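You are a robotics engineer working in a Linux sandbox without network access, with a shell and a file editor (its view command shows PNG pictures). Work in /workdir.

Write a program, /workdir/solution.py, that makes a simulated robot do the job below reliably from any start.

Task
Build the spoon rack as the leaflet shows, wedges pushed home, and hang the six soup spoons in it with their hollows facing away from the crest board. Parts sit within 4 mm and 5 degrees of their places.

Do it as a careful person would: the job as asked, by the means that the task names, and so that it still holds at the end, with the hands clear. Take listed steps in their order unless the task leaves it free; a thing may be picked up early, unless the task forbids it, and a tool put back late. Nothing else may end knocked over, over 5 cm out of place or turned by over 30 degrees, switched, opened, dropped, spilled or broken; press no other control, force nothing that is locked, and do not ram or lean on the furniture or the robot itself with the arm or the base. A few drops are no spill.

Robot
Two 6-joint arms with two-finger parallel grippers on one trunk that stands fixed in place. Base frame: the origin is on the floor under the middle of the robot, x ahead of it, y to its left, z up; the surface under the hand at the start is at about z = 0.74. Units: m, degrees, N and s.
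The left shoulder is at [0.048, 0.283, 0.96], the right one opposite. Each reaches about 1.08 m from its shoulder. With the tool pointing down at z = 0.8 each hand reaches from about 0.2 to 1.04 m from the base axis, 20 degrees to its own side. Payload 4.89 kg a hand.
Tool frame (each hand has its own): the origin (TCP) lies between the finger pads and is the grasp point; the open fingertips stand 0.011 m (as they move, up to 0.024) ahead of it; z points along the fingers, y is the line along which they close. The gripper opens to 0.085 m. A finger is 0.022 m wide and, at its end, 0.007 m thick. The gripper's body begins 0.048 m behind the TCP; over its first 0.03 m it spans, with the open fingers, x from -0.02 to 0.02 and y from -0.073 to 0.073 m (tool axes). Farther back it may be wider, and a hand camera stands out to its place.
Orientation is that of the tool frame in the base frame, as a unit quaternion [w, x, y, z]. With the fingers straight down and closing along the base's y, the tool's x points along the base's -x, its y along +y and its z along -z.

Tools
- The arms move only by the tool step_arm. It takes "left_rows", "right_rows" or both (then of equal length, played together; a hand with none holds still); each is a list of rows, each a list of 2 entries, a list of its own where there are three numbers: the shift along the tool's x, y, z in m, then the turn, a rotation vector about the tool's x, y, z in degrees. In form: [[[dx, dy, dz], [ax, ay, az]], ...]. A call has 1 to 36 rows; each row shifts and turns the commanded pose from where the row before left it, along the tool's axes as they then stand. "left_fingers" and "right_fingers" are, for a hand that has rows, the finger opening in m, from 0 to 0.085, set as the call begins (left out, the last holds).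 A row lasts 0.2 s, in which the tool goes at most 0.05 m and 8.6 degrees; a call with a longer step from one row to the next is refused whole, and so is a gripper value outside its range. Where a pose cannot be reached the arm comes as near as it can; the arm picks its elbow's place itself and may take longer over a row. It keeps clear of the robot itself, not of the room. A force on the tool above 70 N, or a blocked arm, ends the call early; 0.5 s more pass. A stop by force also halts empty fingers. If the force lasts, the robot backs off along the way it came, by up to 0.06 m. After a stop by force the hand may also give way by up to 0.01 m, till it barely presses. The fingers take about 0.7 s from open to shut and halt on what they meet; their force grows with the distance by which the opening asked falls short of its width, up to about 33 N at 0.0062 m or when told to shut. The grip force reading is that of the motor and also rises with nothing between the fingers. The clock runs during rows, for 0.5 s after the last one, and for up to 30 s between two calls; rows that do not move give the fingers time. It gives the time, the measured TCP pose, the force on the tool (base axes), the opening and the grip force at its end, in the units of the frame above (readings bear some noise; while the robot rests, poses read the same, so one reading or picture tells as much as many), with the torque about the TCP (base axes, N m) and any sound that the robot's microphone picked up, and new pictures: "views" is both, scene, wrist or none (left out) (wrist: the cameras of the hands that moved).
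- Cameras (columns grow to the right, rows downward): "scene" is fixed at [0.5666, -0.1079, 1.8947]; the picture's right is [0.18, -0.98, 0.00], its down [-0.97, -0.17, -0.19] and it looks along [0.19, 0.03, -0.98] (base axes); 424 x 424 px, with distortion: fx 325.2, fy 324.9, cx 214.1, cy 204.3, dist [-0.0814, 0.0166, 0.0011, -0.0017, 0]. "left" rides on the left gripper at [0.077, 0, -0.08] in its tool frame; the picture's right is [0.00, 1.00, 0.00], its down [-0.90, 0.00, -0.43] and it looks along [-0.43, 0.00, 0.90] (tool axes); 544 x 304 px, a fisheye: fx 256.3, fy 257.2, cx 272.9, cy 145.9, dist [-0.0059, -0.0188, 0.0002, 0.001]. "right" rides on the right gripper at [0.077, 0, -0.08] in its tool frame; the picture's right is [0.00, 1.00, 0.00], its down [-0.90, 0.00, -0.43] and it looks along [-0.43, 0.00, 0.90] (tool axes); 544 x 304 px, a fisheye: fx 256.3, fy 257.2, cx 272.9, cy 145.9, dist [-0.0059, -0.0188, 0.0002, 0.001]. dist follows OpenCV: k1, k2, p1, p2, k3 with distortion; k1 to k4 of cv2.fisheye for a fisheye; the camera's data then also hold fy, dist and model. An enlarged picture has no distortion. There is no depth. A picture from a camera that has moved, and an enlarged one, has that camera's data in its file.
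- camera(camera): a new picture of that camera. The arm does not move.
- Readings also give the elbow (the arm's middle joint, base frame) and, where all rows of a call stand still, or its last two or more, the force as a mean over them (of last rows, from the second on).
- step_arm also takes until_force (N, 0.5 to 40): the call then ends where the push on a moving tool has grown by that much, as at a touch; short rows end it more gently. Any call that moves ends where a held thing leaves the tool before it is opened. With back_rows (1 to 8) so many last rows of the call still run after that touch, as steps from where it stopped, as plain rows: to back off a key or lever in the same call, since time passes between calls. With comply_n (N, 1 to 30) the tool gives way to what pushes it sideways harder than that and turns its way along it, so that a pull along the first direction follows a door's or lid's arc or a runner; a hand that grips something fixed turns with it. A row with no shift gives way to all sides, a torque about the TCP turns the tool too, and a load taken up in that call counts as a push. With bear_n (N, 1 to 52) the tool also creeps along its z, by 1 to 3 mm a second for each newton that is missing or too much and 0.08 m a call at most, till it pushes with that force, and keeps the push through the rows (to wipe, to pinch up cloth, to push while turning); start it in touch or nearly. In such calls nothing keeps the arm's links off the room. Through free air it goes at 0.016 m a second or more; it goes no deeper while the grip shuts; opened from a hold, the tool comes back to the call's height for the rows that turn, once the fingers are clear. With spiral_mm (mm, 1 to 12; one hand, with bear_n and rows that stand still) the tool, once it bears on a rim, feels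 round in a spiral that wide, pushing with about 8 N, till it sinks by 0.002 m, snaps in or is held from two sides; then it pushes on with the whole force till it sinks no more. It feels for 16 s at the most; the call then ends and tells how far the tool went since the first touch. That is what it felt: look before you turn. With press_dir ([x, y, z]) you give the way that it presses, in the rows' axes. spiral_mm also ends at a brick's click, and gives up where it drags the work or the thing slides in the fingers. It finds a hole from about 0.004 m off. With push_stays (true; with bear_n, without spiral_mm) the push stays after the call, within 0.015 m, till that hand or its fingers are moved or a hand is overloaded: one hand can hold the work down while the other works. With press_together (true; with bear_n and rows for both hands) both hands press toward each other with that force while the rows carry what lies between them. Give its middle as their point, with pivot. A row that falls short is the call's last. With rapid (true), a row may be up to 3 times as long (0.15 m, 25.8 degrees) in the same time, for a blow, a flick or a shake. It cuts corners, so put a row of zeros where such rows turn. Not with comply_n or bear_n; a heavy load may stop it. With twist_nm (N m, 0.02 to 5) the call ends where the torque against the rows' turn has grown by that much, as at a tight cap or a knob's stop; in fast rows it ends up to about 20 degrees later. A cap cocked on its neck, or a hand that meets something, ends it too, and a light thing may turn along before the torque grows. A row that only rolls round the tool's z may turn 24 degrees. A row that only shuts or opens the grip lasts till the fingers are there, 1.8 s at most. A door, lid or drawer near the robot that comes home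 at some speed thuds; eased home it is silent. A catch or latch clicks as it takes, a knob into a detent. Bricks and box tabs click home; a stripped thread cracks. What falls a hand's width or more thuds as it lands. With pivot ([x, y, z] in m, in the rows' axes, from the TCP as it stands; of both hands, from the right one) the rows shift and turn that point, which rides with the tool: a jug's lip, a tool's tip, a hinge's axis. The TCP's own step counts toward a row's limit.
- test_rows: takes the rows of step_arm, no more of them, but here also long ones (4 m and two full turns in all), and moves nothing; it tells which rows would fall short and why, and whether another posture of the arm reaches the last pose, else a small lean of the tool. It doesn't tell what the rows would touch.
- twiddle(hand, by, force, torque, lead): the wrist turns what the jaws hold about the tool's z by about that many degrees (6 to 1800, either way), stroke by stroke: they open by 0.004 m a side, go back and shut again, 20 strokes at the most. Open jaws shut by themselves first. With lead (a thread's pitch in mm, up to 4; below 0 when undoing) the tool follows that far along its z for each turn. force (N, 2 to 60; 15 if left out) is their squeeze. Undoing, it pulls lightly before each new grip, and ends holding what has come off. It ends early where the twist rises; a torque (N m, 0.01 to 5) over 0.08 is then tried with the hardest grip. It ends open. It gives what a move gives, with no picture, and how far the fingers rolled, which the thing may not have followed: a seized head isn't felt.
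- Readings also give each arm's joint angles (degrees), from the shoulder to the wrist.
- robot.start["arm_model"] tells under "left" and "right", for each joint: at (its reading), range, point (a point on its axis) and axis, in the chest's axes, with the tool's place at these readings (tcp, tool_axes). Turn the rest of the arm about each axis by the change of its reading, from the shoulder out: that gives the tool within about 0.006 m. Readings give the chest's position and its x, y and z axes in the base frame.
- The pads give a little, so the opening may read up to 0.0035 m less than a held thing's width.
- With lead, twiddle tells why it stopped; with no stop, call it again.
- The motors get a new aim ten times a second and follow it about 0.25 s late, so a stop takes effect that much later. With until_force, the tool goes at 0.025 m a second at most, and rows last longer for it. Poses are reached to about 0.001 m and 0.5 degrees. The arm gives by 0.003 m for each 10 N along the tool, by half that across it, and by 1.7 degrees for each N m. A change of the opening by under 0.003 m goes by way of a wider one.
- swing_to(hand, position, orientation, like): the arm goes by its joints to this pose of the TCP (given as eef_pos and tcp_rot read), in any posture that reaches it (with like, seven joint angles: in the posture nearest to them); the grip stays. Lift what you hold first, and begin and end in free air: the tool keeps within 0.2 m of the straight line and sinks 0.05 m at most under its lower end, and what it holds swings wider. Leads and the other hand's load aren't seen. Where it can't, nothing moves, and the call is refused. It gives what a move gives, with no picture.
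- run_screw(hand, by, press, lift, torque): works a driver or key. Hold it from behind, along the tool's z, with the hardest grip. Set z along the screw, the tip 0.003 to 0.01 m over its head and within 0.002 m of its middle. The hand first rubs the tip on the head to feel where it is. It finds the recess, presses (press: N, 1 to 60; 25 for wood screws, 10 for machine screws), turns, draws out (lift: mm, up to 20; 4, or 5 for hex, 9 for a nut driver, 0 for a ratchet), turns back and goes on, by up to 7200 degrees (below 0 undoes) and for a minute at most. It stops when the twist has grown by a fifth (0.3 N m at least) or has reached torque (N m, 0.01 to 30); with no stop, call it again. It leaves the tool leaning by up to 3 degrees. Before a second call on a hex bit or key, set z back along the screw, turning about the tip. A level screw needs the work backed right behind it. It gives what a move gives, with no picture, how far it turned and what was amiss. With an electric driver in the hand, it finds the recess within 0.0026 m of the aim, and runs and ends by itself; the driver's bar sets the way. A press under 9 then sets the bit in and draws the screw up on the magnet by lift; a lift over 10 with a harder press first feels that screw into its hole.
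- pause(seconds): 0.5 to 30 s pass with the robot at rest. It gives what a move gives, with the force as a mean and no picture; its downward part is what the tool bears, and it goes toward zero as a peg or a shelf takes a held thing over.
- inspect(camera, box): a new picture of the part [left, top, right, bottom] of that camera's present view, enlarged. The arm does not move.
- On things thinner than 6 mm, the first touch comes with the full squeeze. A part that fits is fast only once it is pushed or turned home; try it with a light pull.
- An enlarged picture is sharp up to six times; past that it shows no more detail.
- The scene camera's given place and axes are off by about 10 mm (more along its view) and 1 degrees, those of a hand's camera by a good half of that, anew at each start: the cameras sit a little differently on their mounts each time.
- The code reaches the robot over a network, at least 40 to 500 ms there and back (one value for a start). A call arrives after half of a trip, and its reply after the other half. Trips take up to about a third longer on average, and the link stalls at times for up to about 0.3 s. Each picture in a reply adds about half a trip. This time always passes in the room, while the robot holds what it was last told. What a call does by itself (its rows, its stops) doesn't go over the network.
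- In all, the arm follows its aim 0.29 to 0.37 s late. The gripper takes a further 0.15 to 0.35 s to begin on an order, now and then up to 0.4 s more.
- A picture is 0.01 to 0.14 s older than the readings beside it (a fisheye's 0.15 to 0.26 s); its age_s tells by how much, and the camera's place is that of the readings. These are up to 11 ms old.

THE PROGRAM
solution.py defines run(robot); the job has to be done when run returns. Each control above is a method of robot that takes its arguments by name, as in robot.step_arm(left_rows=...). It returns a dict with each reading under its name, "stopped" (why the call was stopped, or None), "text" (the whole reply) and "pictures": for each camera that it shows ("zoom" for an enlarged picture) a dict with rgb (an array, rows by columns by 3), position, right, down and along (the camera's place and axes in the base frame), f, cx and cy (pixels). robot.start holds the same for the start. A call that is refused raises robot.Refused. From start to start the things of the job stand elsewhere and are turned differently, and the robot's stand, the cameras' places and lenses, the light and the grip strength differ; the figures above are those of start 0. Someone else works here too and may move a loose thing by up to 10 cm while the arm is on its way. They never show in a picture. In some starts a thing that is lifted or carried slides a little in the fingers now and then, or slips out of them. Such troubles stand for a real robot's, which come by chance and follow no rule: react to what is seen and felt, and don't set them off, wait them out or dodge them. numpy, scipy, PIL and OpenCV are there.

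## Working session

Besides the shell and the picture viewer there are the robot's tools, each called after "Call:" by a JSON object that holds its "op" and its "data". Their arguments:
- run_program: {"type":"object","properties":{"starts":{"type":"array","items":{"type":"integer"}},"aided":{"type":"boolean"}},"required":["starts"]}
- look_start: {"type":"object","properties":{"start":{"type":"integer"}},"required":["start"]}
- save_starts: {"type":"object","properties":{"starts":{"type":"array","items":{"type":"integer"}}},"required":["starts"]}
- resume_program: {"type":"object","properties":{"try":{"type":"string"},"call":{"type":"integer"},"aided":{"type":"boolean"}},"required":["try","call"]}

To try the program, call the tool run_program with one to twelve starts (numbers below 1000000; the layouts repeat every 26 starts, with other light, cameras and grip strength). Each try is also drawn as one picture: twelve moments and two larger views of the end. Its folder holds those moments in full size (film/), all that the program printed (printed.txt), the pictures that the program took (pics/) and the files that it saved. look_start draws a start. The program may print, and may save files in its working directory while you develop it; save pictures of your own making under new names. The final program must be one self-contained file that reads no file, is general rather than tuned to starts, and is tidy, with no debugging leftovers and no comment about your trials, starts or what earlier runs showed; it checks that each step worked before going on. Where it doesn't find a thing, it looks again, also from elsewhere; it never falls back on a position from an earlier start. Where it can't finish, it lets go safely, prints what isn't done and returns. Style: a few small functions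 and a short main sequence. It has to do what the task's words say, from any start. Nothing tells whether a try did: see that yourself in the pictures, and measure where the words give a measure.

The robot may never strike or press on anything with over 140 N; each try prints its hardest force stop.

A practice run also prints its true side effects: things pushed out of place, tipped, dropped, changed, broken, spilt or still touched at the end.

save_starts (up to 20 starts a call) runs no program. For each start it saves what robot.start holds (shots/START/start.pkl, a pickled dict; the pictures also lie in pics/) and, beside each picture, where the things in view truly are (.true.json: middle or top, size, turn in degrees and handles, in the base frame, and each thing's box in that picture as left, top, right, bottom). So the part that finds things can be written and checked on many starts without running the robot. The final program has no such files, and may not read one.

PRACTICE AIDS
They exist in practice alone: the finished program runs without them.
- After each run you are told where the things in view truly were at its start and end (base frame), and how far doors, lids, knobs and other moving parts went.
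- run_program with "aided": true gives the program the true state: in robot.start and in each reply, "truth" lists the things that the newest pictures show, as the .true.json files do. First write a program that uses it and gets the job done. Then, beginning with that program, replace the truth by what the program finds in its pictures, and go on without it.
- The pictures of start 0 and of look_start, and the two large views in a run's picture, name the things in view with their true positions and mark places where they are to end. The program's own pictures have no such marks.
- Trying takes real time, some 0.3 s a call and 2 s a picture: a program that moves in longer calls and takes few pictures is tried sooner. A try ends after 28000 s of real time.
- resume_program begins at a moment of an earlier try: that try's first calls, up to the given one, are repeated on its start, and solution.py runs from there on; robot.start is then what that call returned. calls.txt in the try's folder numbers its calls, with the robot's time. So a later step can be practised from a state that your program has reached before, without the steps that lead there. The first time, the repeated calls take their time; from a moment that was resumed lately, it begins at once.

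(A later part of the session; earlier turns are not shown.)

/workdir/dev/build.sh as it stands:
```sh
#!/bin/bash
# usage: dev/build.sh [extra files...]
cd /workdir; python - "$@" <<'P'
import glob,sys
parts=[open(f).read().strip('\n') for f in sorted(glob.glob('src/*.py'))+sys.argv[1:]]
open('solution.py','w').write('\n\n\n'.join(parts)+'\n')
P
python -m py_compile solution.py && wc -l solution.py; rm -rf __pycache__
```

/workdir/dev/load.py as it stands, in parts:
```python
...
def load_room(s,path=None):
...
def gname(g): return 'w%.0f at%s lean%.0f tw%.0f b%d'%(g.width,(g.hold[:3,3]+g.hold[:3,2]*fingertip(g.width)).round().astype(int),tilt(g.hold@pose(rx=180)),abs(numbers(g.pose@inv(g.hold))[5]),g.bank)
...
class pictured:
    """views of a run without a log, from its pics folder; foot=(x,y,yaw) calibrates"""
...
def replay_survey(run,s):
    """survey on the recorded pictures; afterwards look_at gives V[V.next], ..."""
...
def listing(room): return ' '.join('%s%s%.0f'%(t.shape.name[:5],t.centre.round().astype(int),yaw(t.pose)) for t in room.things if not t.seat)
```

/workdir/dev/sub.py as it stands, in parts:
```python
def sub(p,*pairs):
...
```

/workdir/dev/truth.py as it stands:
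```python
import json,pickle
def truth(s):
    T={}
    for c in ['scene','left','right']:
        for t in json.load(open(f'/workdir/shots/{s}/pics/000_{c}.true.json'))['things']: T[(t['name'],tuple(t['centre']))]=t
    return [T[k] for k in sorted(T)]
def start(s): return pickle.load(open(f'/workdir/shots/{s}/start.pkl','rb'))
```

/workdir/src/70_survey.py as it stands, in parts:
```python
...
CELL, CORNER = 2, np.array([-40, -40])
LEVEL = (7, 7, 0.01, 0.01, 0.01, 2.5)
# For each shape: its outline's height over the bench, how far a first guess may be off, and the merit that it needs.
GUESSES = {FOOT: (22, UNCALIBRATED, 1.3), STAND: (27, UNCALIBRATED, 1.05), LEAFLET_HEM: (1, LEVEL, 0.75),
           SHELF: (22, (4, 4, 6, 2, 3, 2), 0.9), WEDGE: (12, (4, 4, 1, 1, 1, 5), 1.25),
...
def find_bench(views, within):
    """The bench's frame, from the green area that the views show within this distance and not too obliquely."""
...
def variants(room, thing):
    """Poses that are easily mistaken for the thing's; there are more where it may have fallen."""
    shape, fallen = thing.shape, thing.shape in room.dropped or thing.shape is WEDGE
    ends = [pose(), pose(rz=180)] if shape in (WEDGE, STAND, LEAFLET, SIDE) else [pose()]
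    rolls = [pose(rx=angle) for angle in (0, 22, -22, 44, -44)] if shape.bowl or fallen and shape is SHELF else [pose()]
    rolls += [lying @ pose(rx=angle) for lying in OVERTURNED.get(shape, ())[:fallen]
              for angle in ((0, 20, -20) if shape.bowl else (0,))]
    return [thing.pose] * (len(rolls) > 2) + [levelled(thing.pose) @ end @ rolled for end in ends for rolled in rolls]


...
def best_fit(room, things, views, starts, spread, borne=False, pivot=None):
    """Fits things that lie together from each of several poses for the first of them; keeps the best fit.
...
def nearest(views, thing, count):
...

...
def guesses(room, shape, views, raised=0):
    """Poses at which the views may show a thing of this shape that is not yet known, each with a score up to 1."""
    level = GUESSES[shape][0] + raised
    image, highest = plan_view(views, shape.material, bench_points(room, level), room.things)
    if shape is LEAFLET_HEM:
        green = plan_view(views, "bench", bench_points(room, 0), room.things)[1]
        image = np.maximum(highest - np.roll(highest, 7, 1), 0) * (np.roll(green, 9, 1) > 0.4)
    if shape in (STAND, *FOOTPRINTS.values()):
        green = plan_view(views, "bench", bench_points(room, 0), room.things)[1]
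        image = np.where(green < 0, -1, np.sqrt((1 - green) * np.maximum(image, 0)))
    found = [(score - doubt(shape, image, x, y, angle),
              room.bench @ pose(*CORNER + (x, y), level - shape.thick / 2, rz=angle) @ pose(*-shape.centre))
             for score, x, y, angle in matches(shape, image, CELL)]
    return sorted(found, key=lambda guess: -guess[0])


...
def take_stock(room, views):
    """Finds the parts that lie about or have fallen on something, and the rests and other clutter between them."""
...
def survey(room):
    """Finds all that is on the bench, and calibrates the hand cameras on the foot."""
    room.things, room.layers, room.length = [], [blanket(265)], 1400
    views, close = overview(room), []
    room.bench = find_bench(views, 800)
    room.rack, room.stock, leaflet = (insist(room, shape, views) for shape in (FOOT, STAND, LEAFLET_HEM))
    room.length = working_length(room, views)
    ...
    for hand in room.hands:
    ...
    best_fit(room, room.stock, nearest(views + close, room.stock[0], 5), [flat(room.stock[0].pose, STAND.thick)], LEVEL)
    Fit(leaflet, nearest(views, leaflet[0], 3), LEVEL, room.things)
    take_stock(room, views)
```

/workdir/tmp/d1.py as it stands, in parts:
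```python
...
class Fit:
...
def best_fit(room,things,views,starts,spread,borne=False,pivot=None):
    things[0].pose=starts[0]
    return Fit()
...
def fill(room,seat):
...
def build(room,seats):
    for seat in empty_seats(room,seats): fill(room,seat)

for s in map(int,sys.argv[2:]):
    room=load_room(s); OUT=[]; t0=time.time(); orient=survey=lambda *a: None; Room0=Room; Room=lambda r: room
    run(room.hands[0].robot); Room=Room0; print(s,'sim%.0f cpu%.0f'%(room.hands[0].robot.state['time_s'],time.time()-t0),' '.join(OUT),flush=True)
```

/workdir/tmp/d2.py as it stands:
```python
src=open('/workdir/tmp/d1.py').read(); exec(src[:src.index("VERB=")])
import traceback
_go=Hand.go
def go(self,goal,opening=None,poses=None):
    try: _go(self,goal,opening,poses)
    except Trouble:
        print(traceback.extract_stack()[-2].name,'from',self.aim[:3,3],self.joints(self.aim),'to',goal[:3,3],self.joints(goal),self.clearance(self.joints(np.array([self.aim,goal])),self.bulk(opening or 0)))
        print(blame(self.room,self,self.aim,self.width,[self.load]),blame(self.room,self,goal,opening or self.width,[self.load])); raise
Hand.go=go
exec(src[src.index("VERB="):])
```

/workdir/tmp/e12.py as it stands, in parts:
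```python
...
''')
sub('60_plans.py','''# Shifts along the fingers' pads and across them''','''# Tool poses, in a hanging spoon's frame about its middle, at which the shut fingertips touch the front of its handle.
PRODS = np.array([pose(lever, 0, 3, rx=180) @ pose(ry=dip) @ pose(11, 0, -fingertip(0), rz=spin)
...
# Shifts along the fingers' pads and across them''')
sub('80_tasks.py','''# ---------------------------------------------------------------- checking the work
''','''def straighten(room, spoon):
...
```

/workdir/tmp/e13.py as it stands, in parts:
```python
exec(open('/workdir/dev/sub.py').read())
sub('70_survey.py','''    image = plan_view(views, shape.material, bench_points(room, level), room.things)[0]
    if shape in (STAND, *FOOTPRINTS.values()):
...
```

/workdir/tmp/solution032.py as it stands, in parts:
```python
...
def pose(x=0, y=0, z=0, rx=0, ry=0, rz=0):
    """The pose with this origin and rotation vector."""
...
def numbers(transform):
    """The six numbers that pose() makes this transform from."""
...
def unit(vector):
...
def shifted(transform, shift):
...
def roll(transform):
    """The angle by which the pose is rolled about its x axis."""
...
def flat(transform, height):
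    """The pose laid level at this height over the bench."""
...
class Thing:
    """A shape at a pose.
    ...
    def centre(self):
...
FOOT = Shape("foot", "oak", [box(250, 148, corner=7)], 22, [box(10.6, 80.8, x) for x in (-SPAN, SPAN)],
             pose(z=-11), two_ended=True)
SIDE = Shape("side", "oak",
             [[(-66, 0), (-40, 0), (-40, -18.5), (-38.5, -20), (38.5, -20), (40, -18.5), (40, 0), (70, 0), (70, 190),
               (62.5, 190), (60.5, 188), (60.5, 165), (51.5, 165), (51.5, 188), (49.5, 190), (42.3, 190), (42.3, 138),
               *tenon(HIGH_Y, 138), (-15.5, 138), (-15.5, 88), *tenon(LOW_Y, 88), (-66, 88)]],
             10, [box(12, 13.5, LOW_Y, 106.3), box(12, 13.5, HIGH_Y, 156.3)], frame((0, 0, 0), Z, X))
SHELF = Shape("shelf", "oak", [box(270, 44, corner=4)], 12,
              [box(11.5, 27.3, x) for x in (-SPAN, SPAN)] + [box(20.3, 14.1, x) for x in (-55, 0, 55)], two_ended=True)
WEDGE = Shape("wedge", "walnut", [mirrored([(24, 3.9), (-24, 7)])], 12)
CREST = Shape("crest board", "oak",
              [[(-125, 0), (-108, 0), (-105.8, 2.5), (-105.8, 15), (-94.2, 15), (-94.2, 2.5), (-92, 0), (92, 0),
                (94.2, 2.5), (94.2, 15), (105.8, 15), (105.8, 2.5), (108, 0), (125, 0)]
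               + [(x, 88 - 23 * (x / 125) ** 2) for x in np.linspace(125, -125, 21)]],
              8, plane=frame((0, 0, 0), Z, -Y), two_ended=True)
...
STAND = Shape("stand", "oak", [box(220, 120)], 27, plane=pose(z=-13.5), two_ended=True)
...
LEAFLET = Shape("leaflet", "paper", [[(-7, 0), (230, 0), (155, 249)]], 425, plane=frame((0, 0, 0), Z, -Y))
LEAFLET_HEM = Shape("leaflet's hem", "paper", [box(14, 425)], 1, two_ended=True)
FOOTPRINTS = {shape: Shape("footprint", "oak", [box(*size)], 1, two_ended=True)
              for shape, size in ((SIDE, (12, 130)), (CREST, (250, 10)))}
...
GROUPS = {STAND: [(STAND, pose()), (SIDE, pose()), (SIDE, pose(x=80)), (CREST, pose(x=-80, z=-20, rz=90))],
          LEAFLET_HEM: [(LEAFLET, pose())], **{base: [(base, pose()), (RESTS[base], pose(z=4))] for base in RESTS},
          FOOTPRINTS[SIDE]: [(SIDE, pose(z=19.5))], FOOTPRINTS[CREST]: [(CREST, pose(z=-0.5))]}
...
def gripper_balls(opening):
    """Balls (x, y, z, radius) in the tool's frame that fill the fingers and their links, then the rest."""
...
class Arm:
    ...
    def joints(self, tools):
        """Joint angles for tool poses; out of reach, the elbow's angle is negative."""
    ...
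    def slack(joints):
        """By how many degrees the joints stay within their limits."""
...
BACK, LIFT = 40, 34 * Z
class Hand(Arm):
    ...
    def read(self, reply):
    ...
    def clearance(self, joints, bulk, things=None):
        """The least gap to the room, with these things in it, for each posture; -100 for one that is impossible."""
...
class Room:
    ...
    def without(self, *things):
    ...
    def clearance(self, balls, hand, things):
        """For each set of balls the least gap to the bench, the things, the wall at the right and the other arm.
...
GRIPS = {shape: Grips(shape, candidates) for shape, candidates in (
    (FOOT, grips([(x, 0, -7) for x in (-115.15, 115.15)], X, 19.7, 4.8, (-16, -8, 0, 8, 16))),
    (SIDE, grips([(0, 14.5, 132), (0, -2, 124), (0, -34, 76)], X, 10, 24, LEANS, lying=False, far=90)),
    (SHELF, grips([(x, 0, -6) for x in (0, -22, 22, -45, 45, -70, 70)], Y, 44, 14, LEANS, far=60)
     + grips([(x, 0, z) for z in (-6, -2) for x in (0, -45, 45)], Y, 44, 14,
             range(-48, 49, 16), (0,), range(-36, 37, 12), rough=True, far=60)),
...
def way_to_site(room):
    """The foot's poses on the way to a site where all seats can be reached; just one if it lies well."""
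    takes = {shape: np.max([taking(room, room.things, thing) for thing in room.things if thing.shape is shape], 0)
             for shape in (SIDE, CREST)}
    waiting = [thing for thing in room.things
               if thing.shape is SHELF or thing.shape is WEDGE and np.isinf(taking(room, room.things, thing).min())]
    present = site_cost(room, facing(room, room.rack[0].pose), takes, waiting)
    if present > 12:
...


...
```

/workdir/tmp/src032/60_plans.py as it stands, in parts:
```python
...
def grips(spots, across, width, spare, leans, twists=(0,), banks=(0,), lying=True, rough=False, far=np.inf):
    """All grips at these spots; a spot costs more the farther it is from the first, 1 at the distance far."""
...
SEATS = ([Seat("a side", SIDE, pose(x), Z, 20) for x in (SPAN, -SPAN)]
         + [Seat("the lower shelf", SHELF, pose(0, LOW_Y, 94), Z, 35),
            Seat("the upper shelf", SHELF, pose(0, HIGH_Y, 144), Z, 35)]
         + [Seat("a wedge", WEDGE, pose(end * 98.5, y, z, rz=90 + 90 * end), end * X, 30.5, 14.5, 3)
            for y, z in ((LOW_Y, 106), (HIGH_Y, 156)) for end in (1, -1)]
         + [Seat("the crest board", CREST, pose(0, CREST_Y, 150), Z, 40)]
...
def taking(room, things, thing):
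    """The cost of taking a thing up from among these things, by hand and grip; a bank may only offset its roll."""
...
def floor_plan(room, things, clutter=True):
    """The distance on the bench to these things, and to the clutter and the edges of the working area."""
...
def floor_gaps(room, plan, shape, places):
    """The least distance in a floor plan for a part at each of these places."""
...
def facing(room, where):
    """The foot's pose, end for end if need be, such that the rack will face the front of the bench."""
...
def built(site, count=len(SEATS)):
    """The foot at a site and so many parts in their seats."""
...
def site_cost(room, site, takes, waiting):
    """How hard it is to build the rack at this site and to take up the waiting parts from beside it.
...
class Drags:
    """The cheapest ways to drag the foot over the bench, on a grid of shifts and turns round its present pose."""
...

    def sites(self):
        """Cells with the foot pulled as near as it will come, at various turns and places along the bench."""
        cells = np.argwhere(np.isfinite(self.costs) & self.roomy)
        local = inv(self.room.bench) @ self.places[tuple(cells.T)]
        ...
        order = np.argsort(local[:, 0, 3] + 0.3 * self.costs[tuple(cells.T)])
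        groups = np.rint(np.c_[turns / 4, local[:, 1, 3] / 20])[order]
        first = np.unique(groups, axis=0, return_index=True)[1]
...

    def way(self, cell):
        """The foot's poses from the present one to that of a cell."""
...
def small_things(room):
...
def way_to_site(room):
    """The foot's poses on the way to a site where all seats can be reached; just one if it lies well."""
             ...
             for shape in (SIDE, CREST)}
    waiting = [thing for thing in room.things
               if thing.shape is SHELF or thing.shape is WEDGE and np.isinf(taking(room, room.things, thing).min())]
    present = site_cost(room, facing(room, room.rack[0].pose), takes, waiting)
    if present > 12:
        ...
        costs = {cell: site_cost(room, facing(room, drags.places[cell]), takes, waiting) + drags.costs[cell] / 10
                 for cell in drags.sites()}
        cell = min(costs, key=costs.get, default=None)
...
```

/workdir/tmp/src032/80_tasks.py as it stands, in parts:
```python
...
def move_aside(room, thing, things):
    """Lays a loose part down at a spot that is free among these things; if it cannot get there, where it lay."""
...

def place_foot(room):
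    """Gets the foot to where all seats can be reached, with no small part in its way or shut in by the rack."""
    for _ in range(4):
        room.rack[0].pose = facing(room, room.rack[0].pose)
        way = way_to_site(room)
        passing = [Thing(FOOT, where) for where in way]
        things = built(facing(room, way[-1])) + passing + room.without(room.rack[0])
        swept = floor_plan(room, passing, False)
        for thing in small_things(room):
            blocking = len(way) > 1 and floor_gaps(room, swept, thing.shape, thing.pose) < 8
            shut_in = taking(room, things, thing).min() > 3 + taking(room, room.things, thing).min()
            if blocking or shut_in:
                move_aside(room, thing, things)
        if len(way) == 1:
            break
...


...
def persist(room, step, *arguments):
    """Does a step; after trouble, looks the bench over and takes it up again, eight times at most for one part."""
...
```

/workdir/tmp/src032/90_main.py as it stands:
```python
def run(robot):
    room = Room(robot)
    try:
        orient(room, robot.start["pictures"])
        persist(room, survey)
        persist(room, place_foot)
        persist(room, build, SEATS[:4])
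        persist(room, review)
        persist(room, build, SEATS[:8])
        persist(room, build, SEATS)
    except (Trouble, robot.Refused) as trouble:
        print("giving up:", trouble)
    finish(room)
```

```bash
cd /workdir && export OMP_NUM_THREADS=1 OPENBLAS_NUM_THREADS=1; cp tmp/src032/70_survey.py src/; grep -n "^def flat" -A4 src/*.py; cat > tmp/e14.py <<'E'
exec(open('/workdir/dev/sub.py').read())
sub('70_survey.py','''    if shape in (STAND, *FOOTPRINTS.values()):
''','''    if shape is LEAFLET_HEM and MODE:
        image = np.maximum(image - abs(np.roll(image, MODE, 1)), 0)
    if shape in (STAND, *FOOTPRINTS.values()):
''',
'''    ends = [pose(), pose(rz=180)] if shape in (WEDGE, STAND, LEAFLET, SIDE) else [pose()]
''','''    if shape is LEAFLET:
        fronting = thing.pose @ pose(rz=180 * (thing.pose[:3, 0] @ room.bench[:3, 0] < 0))
        return [fronting @ pose(x, y) for x in (0, -14) for y in range(-50, 51, 25)]
    ends = [pose(), pose(rz=180)] if shape in (WEDGE, STAND, SIDE) else [pose()]
''')
sub('60_plans.py','''    waiting = [thing for thing in room.things
               if thing.shape is SHELF or thing.shape is WEDGE and np.isinf(taking(room, room.things, thing).min())]
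''','''    waiting = [thing for thing in room.things if thing.shape is SHELF]
    waiting += [Thing(WEDGE, flat(thing.pose, WEDGE.thick / 2)) for thing in room.things
                if thing.shape is WEDGE and np.isinf(taking(room, room.things, thing).min())]
''')
E
python tmp/e14.py; cat > tmp/y2.py <<'E'
exec(open('/workdir/dev/load.py').read())
room=load_room(7,'tmp/room189.pkl'); site=facing(room,way_to_site(room)[-1]); A=[x for x in room.things if x.shape in (STAND,LEAFLET,CREST)]
w=Thing(WEDGE,pose(1066,82,746,rz=-126))
print(numbers(site),[taking(room,built(site,k)+A,w).min() for k in (2,4,5,6,7)],flush=True)
for y in (-100,-80,-60,-40,-20): print(y,[[round(taking(room,built(pose(x,y,762,rz=a),4)+A,w).min(),1) for a in (-98,-90,-82)] for x in (880,895)])
for d in ['032_start192','029_start163']+['032_start%d'%s for s in (182,184,186,187,188,189,190,191,193,194,195)]+['030_start%d'%s for s in range(166,178)]+['031_start%d'%s for s in (178,179,180,181,183,185)]:
    V=pictured(d); room.things=[]; room.length=1400; views=V[2:9]; room.bench=find_bench(views,800); outs=[]
    for MODE in (0,9):
      out=[(0,'none')]
      for score,where in guesses(room,LEAFLET_HEM,views)[:3]:
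        things=[Thing(p,where@o) for p,o in GROUPS[LEAFLET_HEM]]
        if score>0:
            fit=best_fit(room,things,nearest(views,things[0],1),variants(room,things[0]),LEVEL)
            out.append((score+fit.support,'%.2f+%.2f %s'%(score,fit.support,numbers(things[0].pose)[[0,1,5]].round())))
      outs.append(max(out)[1]+' n%d'%(len(out)-1))
    print(d[-3:],*outs,sep='  ',flush=True)
E
time timeout 170 python tmp/y2.py; for r in 020_start59 019_start33 018_start7; do grep -E "grasp (foot|wedge)" runs/$r/log.txt | cut -c1-140; done
```

```text
src/10_geometry.py:104:def flat(transform, height):
src/10_geometry.py-105-    """The pose laid level at this height over the bench."""
src/10_geometry.py-106-    return pose(*transform[:2, 3], BENCH + height, rz=yaw(transform))
src/10_geometry.py-107-
src/10_geometry.py-108-
[888.06 -62.74 762.     0.     0.   -86.48] [np.float64(inf), np.float64(inf), np.float64(inf), np.float64(inf), np.float64(inf)]
-100 [[np.float64(3.8), np.float64(3.8), np.float64(3.8)], [np.float64(3.8), np.float64(3.8), np.float64(3.8)]]
-80 [[np.float64(4.1), np.float64(5.2), np.float64(4.2)], [np.float64(5.0), np.float64(5.4), np.float64(5.6)]]
-60 [[np.float64(6.4), np.float64(inf), np.float64(5.3)], [np.float64(inf), np.float64(inf), np.float64(inf)]]
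-40 [[np.float64(inf), np.float64(inf), np.float64(inf)], [np.float64(inf), np.float64(inf), np.float64(inf)]]
-20 [[np.float64(inf), np.float64(inf), np.float64(inf)], [np.float64(inf), np.float64(inf), np.float64(inf)]]
192  0.26+0.95 [1037. -229.    3.] n1  0.37+0.94 [1037. -229.    3.] n3
163  0.36+0.65 [1087. -237.   -0.] n2  0.60+0.65 [1087. -237.   -0.] n1
182  0.53+0.79 [1075. -349.    4.] n3  0.77+0.86 [1075. -336.    5.] n2
184  0.56+0.98 [1077. -357.    4.] n2  0.83+0.99 [1077. -357.    4.] n3
186  0.51+0.95 [1075. -209.    4.] n1  0.74+0.95 [1075. -209.    4.] n1
187  0.54+0.65 [1073. -275.   -9.] n2  0.79+0.68 [1073. -275.   -9.] n1
188  0.57+0.80 [1083. -220.   -2.] n1  0.85+0.80 [1083. -220.   -2.] n1
189  0.52+0.84 [1081. -252.    0.] n2  0.80+0.84 [1081. -252.    0.] n1
190  0.32+0.72 [1039. -456.    7.] n2  0.45+0.74 [1039. -456.    7.] n3
191  0.53+0.71 [1053. -342.   -5.] n2  0.77+0.71 [1053. -342.   -5.] n1
193  0.46+0.97 [1047. -269.    9.] n3  0.68+0.97 [1047. -269.    9.] n3
194  0.46+0.96 [1034. -198.   -9.] n1  0.63+0.95 [1034. -198.   -9.] n1
195  0.42+0.89 [ 640. -823.  -38.] n2  0.61+0.88 [ 640. -823.  -38.] n3
166  0.46+0.96 [1043. -252.    4.] n2  0.75+0.96 [1043. -252.    4.] n1
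167  0.47+1.00 [1048. -266.    8.] n3  0.70+1.00 [1048. -266.    8.] n3
168  0.46+0.89 [1036. -203.   -9.] n1  0.64+0.89 [1036. -203.   -9.] n1
169  0.42+0.89 [ 646. -831.  -37.] n2  0.59+0.87 [ 646. -831.  -37.] n1
170  0.48+0.99 [1058. -342.    3.] n2  0.67+0.99 [1058. -342.    3.] n1
171  0.44+0.61 [1018. -246.    6.] n3  0.59+0.57 [1018. -248.    6.] n2
172  0.50+0.86 [844. 600.  38.] n2  0.69+0.84 [844. 600.  38.] n2
173  0.47+1.00 [1070. -259.    3.] n3  0.74+1.00 [1070. -259.    3.] n1
174  0.46+0.63 [1076. -366.    0.] n1  0.66+0.58 [1054. -357.    0.] n1
175  0.36+0.62 [1061. -414.    6.] n3  0.55+0.62 [1061. -414.    6.] n3
176  0.47+0.68 [1068. -267.    3.] n1  0.72+0.67 [1069. -267.    3.] n1
177  0.44+0.88 [1012. -203.    1.] n2  0.60+0.85 [1012. -203.    1.] n2
178  0.58+0.65 [1022. -333.    2.] n1  0.81+0.64 [1021. -333.    2.] n1
179  0.42+0.66 [1100. -342.   -3.] n2  0.61+0.66 [1100. -342.   -3.] n2
180  0.42+0.71 [1070. -413.    5.] n2  0.79+0.54 [1037. -310.    3.] n1
181  0.44+0.63 [1037. -365.    2.] n1  0.59+0.63 [1037. -365.    2.] n2
183  0.47+0.90 [802. 606.  40.] n2  0.63+0.94 [802. 606.  40.] n1
185  0.53+0.66 [1062. -285.    1.] n1  0.79+0.66 [1062. -285.    1.] n3
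 - grasp wedge left w48 at[ 0  0 -5] lean0 tw0 bank0 cam[0. 1.] cost 4.4 to [697.5 343.4  90.7] #59 cpu141
 - grasp foot right w20 at[115   1  -3] lean16 tw0 bank0 cam[ 0. -1.] cost 0.1 to [889.1 -62.9 -86.6] #76 cpu143
 - grasp foot left w20 at[-115    1   -3] lean16 tw0 bank0 cam[ 0. -1.] cost 0.1 to [884.4 -71.7 -87.8] #95 cpu173
 - grasp wedge right w13 at[-15   0   3] lean40 tw0 bank0 cam[-1.  0.] cost 0.7 to seat #250 cpu286
 - grasp wedge left w13 at[-18   0   0] lean20 tw0 bank0 cam[ 1. -0.] cost 0.8 to seat #293 cpu305
 - grasp wedge left w10 at[12  0 -5] lean0 tw0 bank0 cam[-1.  0.] cost 3.8 to [775.  268.1  65.2] #323 cpu315
 - grasp wedge right w13 at[-18   0   0] lean20 tw0 bank0 cam[-1.  0.] cost 0.1 to seat #341 cpu320
 - grasp wedge left w48 at[0 5 2] lean40 tw16 bank0 cam[ 0. -1.] cost 9.3 to [719.6 320.1 -64.4] #373 cpu328
 - grasp wedge left w13 at[-17   0   2] lean30 tw0 bank0 cam[-1.  0.] cost 0.3 to seat #388 cpu332
 - grasp wedge left w48 at[ 0  0 -5] lean0 tw0 bank0 cam[0. 1.] cost 5.6 to [700.1 163.2 108.4] #60 cpu109
 - grasp foot right w20 at[115   1  -3] lean16 tw0 bank0 cam[ 0. -1.] cost 0.1 to [889.4  -3.4 -86.5] #75 cpu111
 - grasp foot right w20 at[115   1  -3] lean16 tw0 bank0 cam[ 0. -1.] cost 0.1 to [894.2  -2.9 -84.4] #96 cpu131
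 - grasp wedge right w13 at[-12   0   4] lean50 tw0 bank0 cam[ 1. -0.] cost 1.4 to seat #232 cpu229
 - grasp wedge left w13 at[-20   0  -4] lean0 tw0 bank0 cam[ 1. -0.] cost 3.0 to [700.8 263.7 110.1] #261 cpu242
 - grasp wedge left w13 at[-12   0   4] lean50 tw0 bank0 cam[-1.  0.] cost 0.8 to seat #276 cpu246
 - grasp wedge left w10 at[12  0 -5] lean0 tw0 bank0 cam[-1.  0.] cost 4.1 to [746.5 263.3 100.8] #301 cpu255
 - grasp wedge right w13 at[-15   0   3] lean40 tw0 bank0 cam[-1.  0.] cost 0.6 to seat #316 cpu259
 - grasp wedge left w48 at[ 0  0 -5] lean0 tw0 bank0 cam[0. 1.] cost 5.3 to [706.1 353.3  86.3] #59 cpu104
 - grasp foot right w20 at[115   1  -3] lean16 tw0 bank0 cam[ 0. -1.] cost 0.1 to [888.9 -62.6 -86.6] #78 cpu107
 - grasp foot left w20 at[-115    1   -3] lean16 tw0 bank0 cam[ 0. -1.] cost 0.1 to [893.5 -61.2 -84.3] #96 cpu123
 - grasp wedge right w13 at[-15   0   3] lean40 tw0 bank0 cam[-1.  0.] cost 1.3 to seat #279 cpu197
 - grasp wedge left w13 at[-17   0   2] lean30 tw0 bank0 cam[ 1. -0.] cost 2.5 to seat #310 cpu203
 - grasp wedge left w10 at[12  0 -5] lean0 tw0 bank0 cam[ 1. -0.] cost 3.8 to [706.1 353.3  86.3] #338 cpu247
 - grasp wedge left w13 at[-12   0   4] lean50 tw0 bank0 cam[ 1. -0.] cost 0.8 to seat #354 cpu251
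 - grasp wedge left w10 at[12  0 -5] lean0 tw0 bank0 cam[-1.  0.] cost 3.3 to [706.1 353.3  86.3] #399 cpu263
 - grasp wedge right w13 at[-17   0   2] lean30 tw0 bank0 cam[-1.  0.] cost 0.3 to seat #417 cpu266
 - grasp wedge left w48 at[0 5 2] lean40 tw8 bank0 cam[-0.  1.] cost 8.3 to [715.8 297.9 -33.7] #448 cpu272
 - grasp wedge left w13 at[-18   0   0] lean20 tw0 bank0 cam[-1.  0.] cost 0.1 to seat #467 cpu276
real	1m17.815s
user	1m18.009s
sys	0m0.545s
```

```bash
cd /workdir && export OMP_NUM_THREADS=1 OPENBLAS_NUM_THREADS=1; cp tmp/src032/60_plans.py src/; cat > tmp/e15.py <<'E'
exec(open('/workdir/dev/sub.py').read())
sub('70_survey.py','LEAFLET_HEM and MODE:','LEAFLET_HEM:','np.roll(image, MODE, 1)','np.roll(image, 18 // CELL, 1)',
'''    Fit(leaflet, nearest(views, leaflet[0], 3), LEVEL, room.things)
    take_stock(room, views)
''','''    Fit(leaflet, nearest(views, leaflet[0], 3), LEVEL, room.things)
    take_stock(room, views)
    for thing in room.things:
        if thing.shape is WEDGE:
            thing.pose = flat(thing.pose, WEDGE.thick / 2)
''')
sub('80_tasks.py','''def place_foot(room):
    """Gets the foot to where all seats can be reached, with no small part in its way or shut in by the rack."""
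''','''def clear_site(room, *way):
    """Moves aside the small parts that lie along a way for the foot, or that the rack would shut in."""
    passing = [Thing(FOOT, where) for where in (room.rack[0].pose, *way)]
    things = built(facing(room, passing[-1].pose)) + passing + room.without(*room.rack)
    swept = floor_plan(room, passing, False)
    for thing in small_things(room):
        blocking = way and floor_gaps(room, swept, thing.shape, thing.pose) < 8
        shut_in = taking(room, things, thing).min() > 3 + taking(room, room.things, thing).min()
        if blocking or shut_in:
            move_aside(room, thing, things)


def place_foot(room):
    """Gets the foot to where all seats can be reached."""
''','''        passing = [Thing(FOOT, where) for where in way]
        things = built(facing(room, way[-1])) + passing + room.without(room.rack[0])
        swept = floor_plan(room, passing, False)
        for thing in small_things(room):
            blocking = len(way) > 1 and floor_gaps(room, swept, thing.shape, thing.pose) < 8
            shut_in = taking(room, things, thing).min() > 3 + taking(room, room.things, thing).min()
            if blocking or shut_in:
                move_aside(room, thing, things)
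''','''        clear_site(room, *way[1:])
''')
sub('90_main.py','''        persist(room, build, SEATS[:4])
''','''        persist(room, build, SEATS[:1])
        persist(room, clear_site)
        persist(room, build, SEATS[:4])
''')
E
python tmp/e15.py; awk 'length>120' src/*.py; sed 's|room=load_room(s);|room=load_room(s%26,"tmp/room189.pkl" if s==189 else None); [setattr(t,"pose",flat(t.pose,6)) for t in room.things if t.shape is WEDGE];|' tmp/d1.py > tmp/d2.py; sed -i 's/    for seat in empty_seats(room,seats): fill(room,seat)/    for seat in empty_seats(room,seats[:8]): fill(room,seat)/' tmp/d2.py; ls tmp/room*.pkl | tr '\n' ' '; time timeout 200 python tmp/d2.py q 189 3 0 | grep -v "^not in"
```

```text
tmp/room0.pkl tmp/room1.pkl tmp/room10.pkl tmp/room11.pkl tmp/room12.pkl tmp/room13.pkl tmp/room14.pkl tmp/room15.pkl tmp/room16.pkl tmp/room17.pkl tmp/room18.pkl tmp/room189.pkl tmp/room19.pkl tmp/room2.pkl tmp/room20.pkl tmp/room21.pkl tmp/room22.pkl tmp/room23.pkl tmp/room24.pkl tmp/room25.pkl tmp/room3.pkl tmp/room4.pkl tmp/room5.pkl tmp/room6.pkl tmp/room7.pkl tmp/room8.pkl tmp/room9.pkl 189 sim656 cpu57 shR27> weL4> foR0> foR0> foR0> foR0> siL0 siL0 shL0 shL0 weR1 weL3> weL1 weL4> weR0 [no grip brings the wedge nearer to its place]
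3 sim573 cpu67 shR31> foR0> foR0> foR0> foR0> siL0 siL0 shL0 shL0 weR1 weL1 weL4> weR0 [no grip brings the wedge nearer to its place]
0 sim547 cpu47 foR0> foR0> siL0 siL0 shR5> shL0 [no grip brings the shelf nearer to its place] weL3> weR1 weL1 weL4> weR1 [the wedge had to be pushed clear] [a wedge was not found]
real	2m53.959s
user	2m53.050s
sys	0m0.983s
```

```bash
cd /workdir && export OMP_NUM_THREADS=1 OPENBLAS_NUM_THREADS=1; sed -i 's/things\[0\].pose=starts\[0\]/things[0].pose=min(starts,key=lambda p:sum(apart(p,things[0].pose)))/' tmp/d1.py tmp/d2.py; python - <<'E'
s=open('/workdir/tmp/d2.py').read()
s=s.replace("seats[:8]): fill(room,seat)","seats[:8]): fill(room,seat); OUT.append('{%s}'%' '.join('%.0f'%taking(room,room.things,t).min() for t in room.things if t.shape is WEDGE and not t.seat and t.centre[0]>980))\n    if len(seats)==1: OUT.append(str(numbers(room.rack[0].pose)[[0,1,5]].round())+str([t.centre.round() for t in room.things if t.shape is SIDE]))")
open('/workdir/tmp/d2.py','w').write(s)
E
time timeout 150 python tmp/d2.py q 189 3 | grep -v "^not in"
```

```text
189 sim614 cpu35 shR27> weL4> foR0> siL1 {inf} [888. -63. -86.][array([885., 261., 852.]), array([ 896., -162.,  847.])] siL0 {5} shR0 {5} shR0 {5} weR1 {5} weL1 {5} weL4> weR0 {5} weL8> weL0 {}
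3 sim563 cpu33 shR31> foR0> siR0 {inf} [852. -76. -81.][array([833., 247., 852.]), array([ 869., -174.,  847.])] siL0 {3} shR0 {3} shR0 {3} weR1 {3} weL1 {3} weL3> weR0 {3} weL6> weL0 {}
real	1m11.512s
user	1m10.703s
sys	0m0.764s
```

```bash
cd /workdir && export OMP_NUM_THREADS=1 OPENBLAS_NUM_THREADS=1; cp tmp/src032/80_tasks.py tmp/src032/90_main.py src/; cat > tmp/e16.py <<'E'
exec(open('/workdir/dev/sub.py').read())
sub('60_plans.py','''    waiting = [thing for thing in room.things
               if thing.shape is SHELF or thing.shape is WEDGE and np.isinf(taking(room, room.things, thing).min())]
''','''    waiting = [thing for thing in room.things if thing.shape is SHELF]
    waiting += [Thing(WEDGE, shifted(thing.pose, spare * unit(room.rack[0].centre - room.stock[0].centre) * (1, 1, 0)))
                for thing in room.things if thing.shape is WEDGE and np.isinf(taking(room, room.things, thing).min())
                for spare in (0, 4)]
''')
E
python tmp/e16.py; awk 'length>120' src/*.py; cat > tmp/y3.py <<'E'
exec(open('/workdir/dev/load.py').read())
for s,p,w in ((7,'tmp/room189.pkl',(1066,82,-126)),(7,None,(1066,82,-126)),(3,None,(1065,81,-111)),(11,None,(993,228,-80)),(19,None,(999,191,-95)),(18,None,(1003,102,-139))):
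    room=load_room(s,p); t0=time.time()
    for t in room.things:
        if t.shape is WEDGE: t.pose=flat(t.pose,6)
    site=facing(room,way_to_site(room)[-1]); A=[x for x in room.things if x.shape in (STAND,LEAFLET,CREST)]
    takes={sh:np.max([taking(room,room.things,t) for t in room.things if t.shape is sh],0) for sh in (SIDE,CREST)}
    print(s,numbers(site)[[0,1,5]],'%.1f'%site_cost(room,site,takes,[]),np.array([taking(room,built(shifted(site,d*Y),7)+A,Thing(WEDGE,pose(*w[:2],746,rz=w[2]))).min() for d in (-2,0,2,4)]),'%.0fs'%(time.time()-t0),flush=True)
t0=time.time()
try: room,V=replay_survey('032_start192',192); print(listing(room))
except Trouble as e: print(e)
E
time timeout 120 python tmp/y3.py
```

```text
7 [880.06 -72.74 -90.48] 31.3 [5.34 5.52 5.7  5.87] 4s
7 [889.37  -3.42 -86.53] 6.3 [inf inf inf inf] 4s
3 [851.74 -75.94 -80.98] 3.2 [3.01 3.01 3.01 3.01] 8s
11 [858.42 -27.05 -91.47] 5.5 [0.46 0.46 0.46 0.46] 1s
19 [839.22  -1.04 -82.73] 2.3 [1.18 1.18 1.18 1.18] 8s
18 [842.72 -88.02 -94.12] 10.4 [1.31 1.31 1.31 1.31] 1s
foot[847 -43 751]88 stand[886 234 754]-86 side[888 234 852]-86 side[893 154 852]-86 crest[880 314 791]4 leafl[1149 -234  865]4 shelf[722  -3 760]93 shelf[649  12 759]91 long [ 685 -378  760]-1 long [ 703 -530  753]-47 long [ 710 -299  760]175 short[ 929 -387  762]-130 short[ 914 -228  760]-163 short[ 932 -496  748]-1 spoon[ 893 -329  743]95 rest'[ 893 -329  747]95 spoon[ 708 -376  743]85 rest'[ 708 -376  747]85 wedge[890 427 746]50 wedge[682 283 746]135 wedge[777 255 746]-127 wedge[681 211 746]139
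real	0m57.443s
user	0m57.078s
sys	0m0.705s
```

```bash
cd /workdir && export OMP_NUM_THREADS=1 OPENBLAS_NUM_THREADS=1; python - <<'E'
exec(open('/workdir/dev/sub.py').read())
sub('60_plans.py','''    """The foot's poses on the way to a site where all seats can be reached; just one if it lies well."""
''','''    """The foot's poses on the way to a site where all seats can be reached; just one if it lies well.

    A wedge that cannot be taken up till the stand is emptied must be left some room to spare there.
    """
''')
import pickle
print([p[:2,3].round() for n,p in pickle.load(open('/workdir/tmp/room7.pkl','rb'))['things'] if n=='wedge'])
E
dev/build.sh && cp solution.py tmp/solution033.py && rm -rf tmp/src033 && cp -r src tmp/src033; diff tmp/solution032.py solution.py; awk 'length>120' solution.py
```

```text
[array([927., 411.]), array([773., 226.]), array([1066.,   82.]), array([820.,  49.])]
2072 solution.py
1293c1293,1296
<     """The foot's poses on the way to a site where all seats can be reached; just one if it lies well."""
---
>     """The foot's poses on the way to a site where all seats can be reached; just one if it lies well.
> 
>     A wedge that cannot be taken up till the stand is emptied must be left some room to spare there.
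>     """
1296,1297c1299,1302
<     waiting = [thing for thing in room.things
<                if thing.shape is SHELF or thing.shape is WEDGE and np.isinf(taking(room, room.things, thing).min())]
---
>     waiting = [thing for thing in room.things if thing.shape is SHELF]
>     waiting += [Thing(WEDGE, shifted(thing.pose, spare * unit(room.rack[0].centre - room.stock[0].centre) * (1, 1, 0)))
>                 for thing in room.things if thing.shape is WEDGE and np.isinf(taking(room, room.things, thing).min())
>                 for spare in (0, 4)]
1373c1378,1381
<     ends = [pose(), pose(rz=180)] if shape in (WEDGE, STAND, LEAFLET, SIDE) else [pose()]
---
>     if shape is LEAFLET:
>         fronting = thing.pose @ pose(rz=180 * (thing.pose[:3, 0] @ room.bench[:3, 0] < 0))
>         return [fronting @ pose(x, y) for x in (0, -14) for y in range(-50, 51, 25)]
>     ends = [pose(), pose(rz=180)] if shape in (WEDGE, STAND, SIDE) else [pose()]
1428a1437,1438
>     if shape is LEAFLET_HEM:
>         image = np.maximum(image - abs(np.roll(image, 18 // CELL, 1)), 0)
1565a1576,1578
>     for thing in room.things:
>         if thing.shape is WEDGE:
>             thing.pose = flat(thing.pose, WEDGE.thick / 2)
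```

```bash
cd /workdir && export OMP_NUM_THREADS=1 OPENBLAS_NUM_THREADS=1; grep -n "WEDGE: Grips" -A6 src/60_plans.py; cat > tmp/y4.py <<'E'
exec(open('/workdir/dev/load.py').read())
room=load_room(7); A=[x for x in room.things if x.shape in (STAND,LEAFLET,CREST)]
w=[t for t in room.things if t.shape is WEDGE][2]; print(numbers(w.pose)); w.pose=flat(w.pose,6)
takes={sh:np.max([taking(room,room.things,t) for t in room.things if t.shape is sh],0) for sh in (SIDE,CREST)}
D=Drags(room)
for c in D.sites():
    site=facing(room,D.places[c])
    if site[1,3]<-50: print(numbers(site)[[0,1,5]].round(),'%.1f %.1f'%(site_cost(room,site,takes,[]),taking(room,built(site,4)+A,w).min()),end=' | ')
G=grips([(0,0,-6)],X,48,14,range(-55,56,5),(0,8,-8,16,-16,24,-24,30,-30))+grips([(0,0,-6),(12,0,-6),(-12,0,-6)],Y,11,14,range(-50,51,10),(0,20,-20,35,-35,45,-45))
tools=np.array([w.pose@g.pose for g in G]); B=np.array([gripper_balls(g.opening) for g in G])
for y in (-62,-50,-30,0):
  for h in room.hands:
    j=h.joints(np.stack([tools,shifted(tools,4*Z),tools@pose(z=-BACK),shifted(tools,LIFT)],1)); sl=h.slack(j).min(-1); gaps=h.clearance(j,B[:,None],built(pose(888,y,762,rz=-86.5),4)+A)
    ok=np.flatnonzero((sl>0)&(gaps>(.2,1.5,6,6)).all(1)); print('\n',y,h.name,len(ok),[gname(G[k])+' s%.0f'%sl[k] for k in sorted(ok,key=lambda k:G[k].cost)[:4]],end='')
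E
time timeout 60 python tmp/y4.py
```

```text
[1066.01   81.68  746.06   -0.07   -0.03 -126.46]
[873. -63. -95.] inf 5.9 | [881. -63. -91.] 30.7 inf | [881. -53. -99.] inf inf | [881. -63. -99.] inf 6.1 | [ 889.  -53. -103.] inf inf | [889. -63. -87.] 11.4 inf | [ 897.  -53. -107.] inf inf | [897. -63. -83.] inf inf | [ 905.  -53. -111.] inf inf | [905. -63. -79.] inf inf | [905. -53. -79.] inf inf | [ 913.  -53. -115.] inf inf | [ 921.  -53. -123.] inf inf | [921. -53. -67.] inf inf | [ 929.  -53. -127.] inf inf | [ 937.  -63. -103.] inf inf | [ 953.  -63. -107.] inf inf | [ 969.  -63. -111.] inf inf | 
 -62 left 0 []
 -62 right 0 []
 -50 left 0 []
 -50 right 0 []
 -30 left 0 []
 -30 right 0 []
 0 left 0 []
 0 right 0 []real	0m4.414s
user	0m4.324s
sys	0m0.188s
```

```bash
cd /workdir && export OMP_NUM_THREADS=1 OPENBLAS_NUM_THREADS=1; cat > tmp/y5.py <<'E'
exec(open('/workdir/dev/load.py').read())
for p in (None,'tmp/room189.pkl','runs/020_start59/room.pkl'):
    room=load_room(7,p); A=[x for x in room.things if x.shape in (STAND,LEAFLET,CREST)]
    plan=floor_plan(room,room.without(room.rack[0],*small_things(room)))
    print([[round(float(floor_gaps(room,plan,FOOT,pose(x,y,762,rz=a))),1) for x,a in ((881,-90.5),(889,-86.5),(889,-90.5))] for y in (-63,-68,-73)])
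w=Thing(WEDGE,pose(1066,82,746,rz=-126.4)); K=GRIPS[WEDGE]; tools=w.pose@K.poses
for y in (-68,-63,-58,-50):
  for h in room.hands:
    j=h.joints(np.stack([tools,shifted(tools,4*Z),tools@pose(z=-BACK),shifted(tools,LIFT)],1)); sl=h.slack(j).min(-1); gaps=h.clearance(j,K.bulks[:,None],built(pose(888,y,762,rz=-86.5),7)+A)
    m=np.where((sl>0)&(gaps[:,0]>.2),np.minimum(gaps[:,1]+3,gaps[:,2:].min(1)),-99); k=m.argmax()
    if m[k]>-50: print(y,h.name,gname(K.each[k]),gaps[k],sl[k])
E
time timeout 60 python tmp/y5.py
```

```text
[[11.0, 11.0, 19.0], [11.0, 11.0, 15.0], [11.0, 11.0, 11.0]]
[[13.0, 13.0, 21.0], [13.0, 13.0, 15.0], [11.0, 11.0, 11.0]]
[[11.0, 11.0, 19.0], [11.2, 11.6, 15.0], [9.0, 11.0, 9.0]]
-68 left w48 at[0 5 2] lean40 tw16 b0 [ 1.28  5.28  4.34 22.01] 0.2708057981247123
-63 left w48 at[0 5 2] lean40 tw16 b0 [ 1.28  5.28  0.83 21.62] 0.2708057981247123
-58 left w48 at[0 5 2] lean40 tw16 b0 [ 1.28  5.28 -1.6  17.92] 0.2708057981247123
real	0m3.191s
user	0m3.188s
sys	0m0.108s
```

```bash
cd /workdir && export OMP_NUM_THREADS=1 OPENBLAS_NUM_THREADS=1; python - <<'E'
exec(open('/workdir/dev/sub.py').read())
sub('60_plans.py','''    def sites(self):
        """Cells with the foot pulled as near as it will come, at various turns and places along the bench."""
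''','''    def sites(self, spacing):
        """Cells with the foot pulled as near as it will come, at various turns and so far apart along the bench."""
''','local[:, 1, 3] / 20])','local[:, 1, 3] / spacing])','[:150]]','[:3000 // spacing]]',
'for cell in drags.sites()}','for cell in drags.sites(10 if any(thing.shape is WEDGE for thing in waiting) else 20)}')
E
awk 'length>120' src/*.py; sed -i '/^t0=time.time()$/,$d' tmp/y3.py; sed -i "s|(3,None,|(7,'runs/020_start59/room.pkl',(1066,82,-126)),(3,'runs/031_start185/room.pkl',(1065,81,-111)),(3,None,|" tmp/y3.py; time timeout 110 python tmp/y3.py
```

```text
7 [888.06 -72.74 -86.48] 12.2 [5.79 5.95 6.13  inf] 7s
7 [889.37 -73.42 -86.53] 14.4 [5.78 5.97  inf  inf] 5s
7 [889.11 -72.9  -86.59] 14.1 [5.82 5.99  inf  inf] 5s
3 [851.89 -75.95 -81.04] 3.2 [2.99 2.99 2.99 2.99] 13s
3 [851.74 -75.94 -80.98] 3.2 [3.01 3.01 3.01 3.01] 14s
11 [858.42 -27.05 -91.47] 5.5 [0.46 0.46 0.46 0.46] 1s
19 [839.22  -1.04 -82.73] 2.3 [1.18 1.18 1.18 1.18] 10s
18 [842.72 -88.02 -94.12] 10.4 [1.31 1.31 1.31 1.31] 1s
real	0m59.194s
user	0m59.099s
sys	0m0.159s
```

```bash
cd /workdir && dev/build.sh && cp solution.py tmp/solution033.py && rm -rf tmp/src033 && cp -r src tmp/src033; grep -c MODE solution.py
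```

```text
2072 solution.py
0
```

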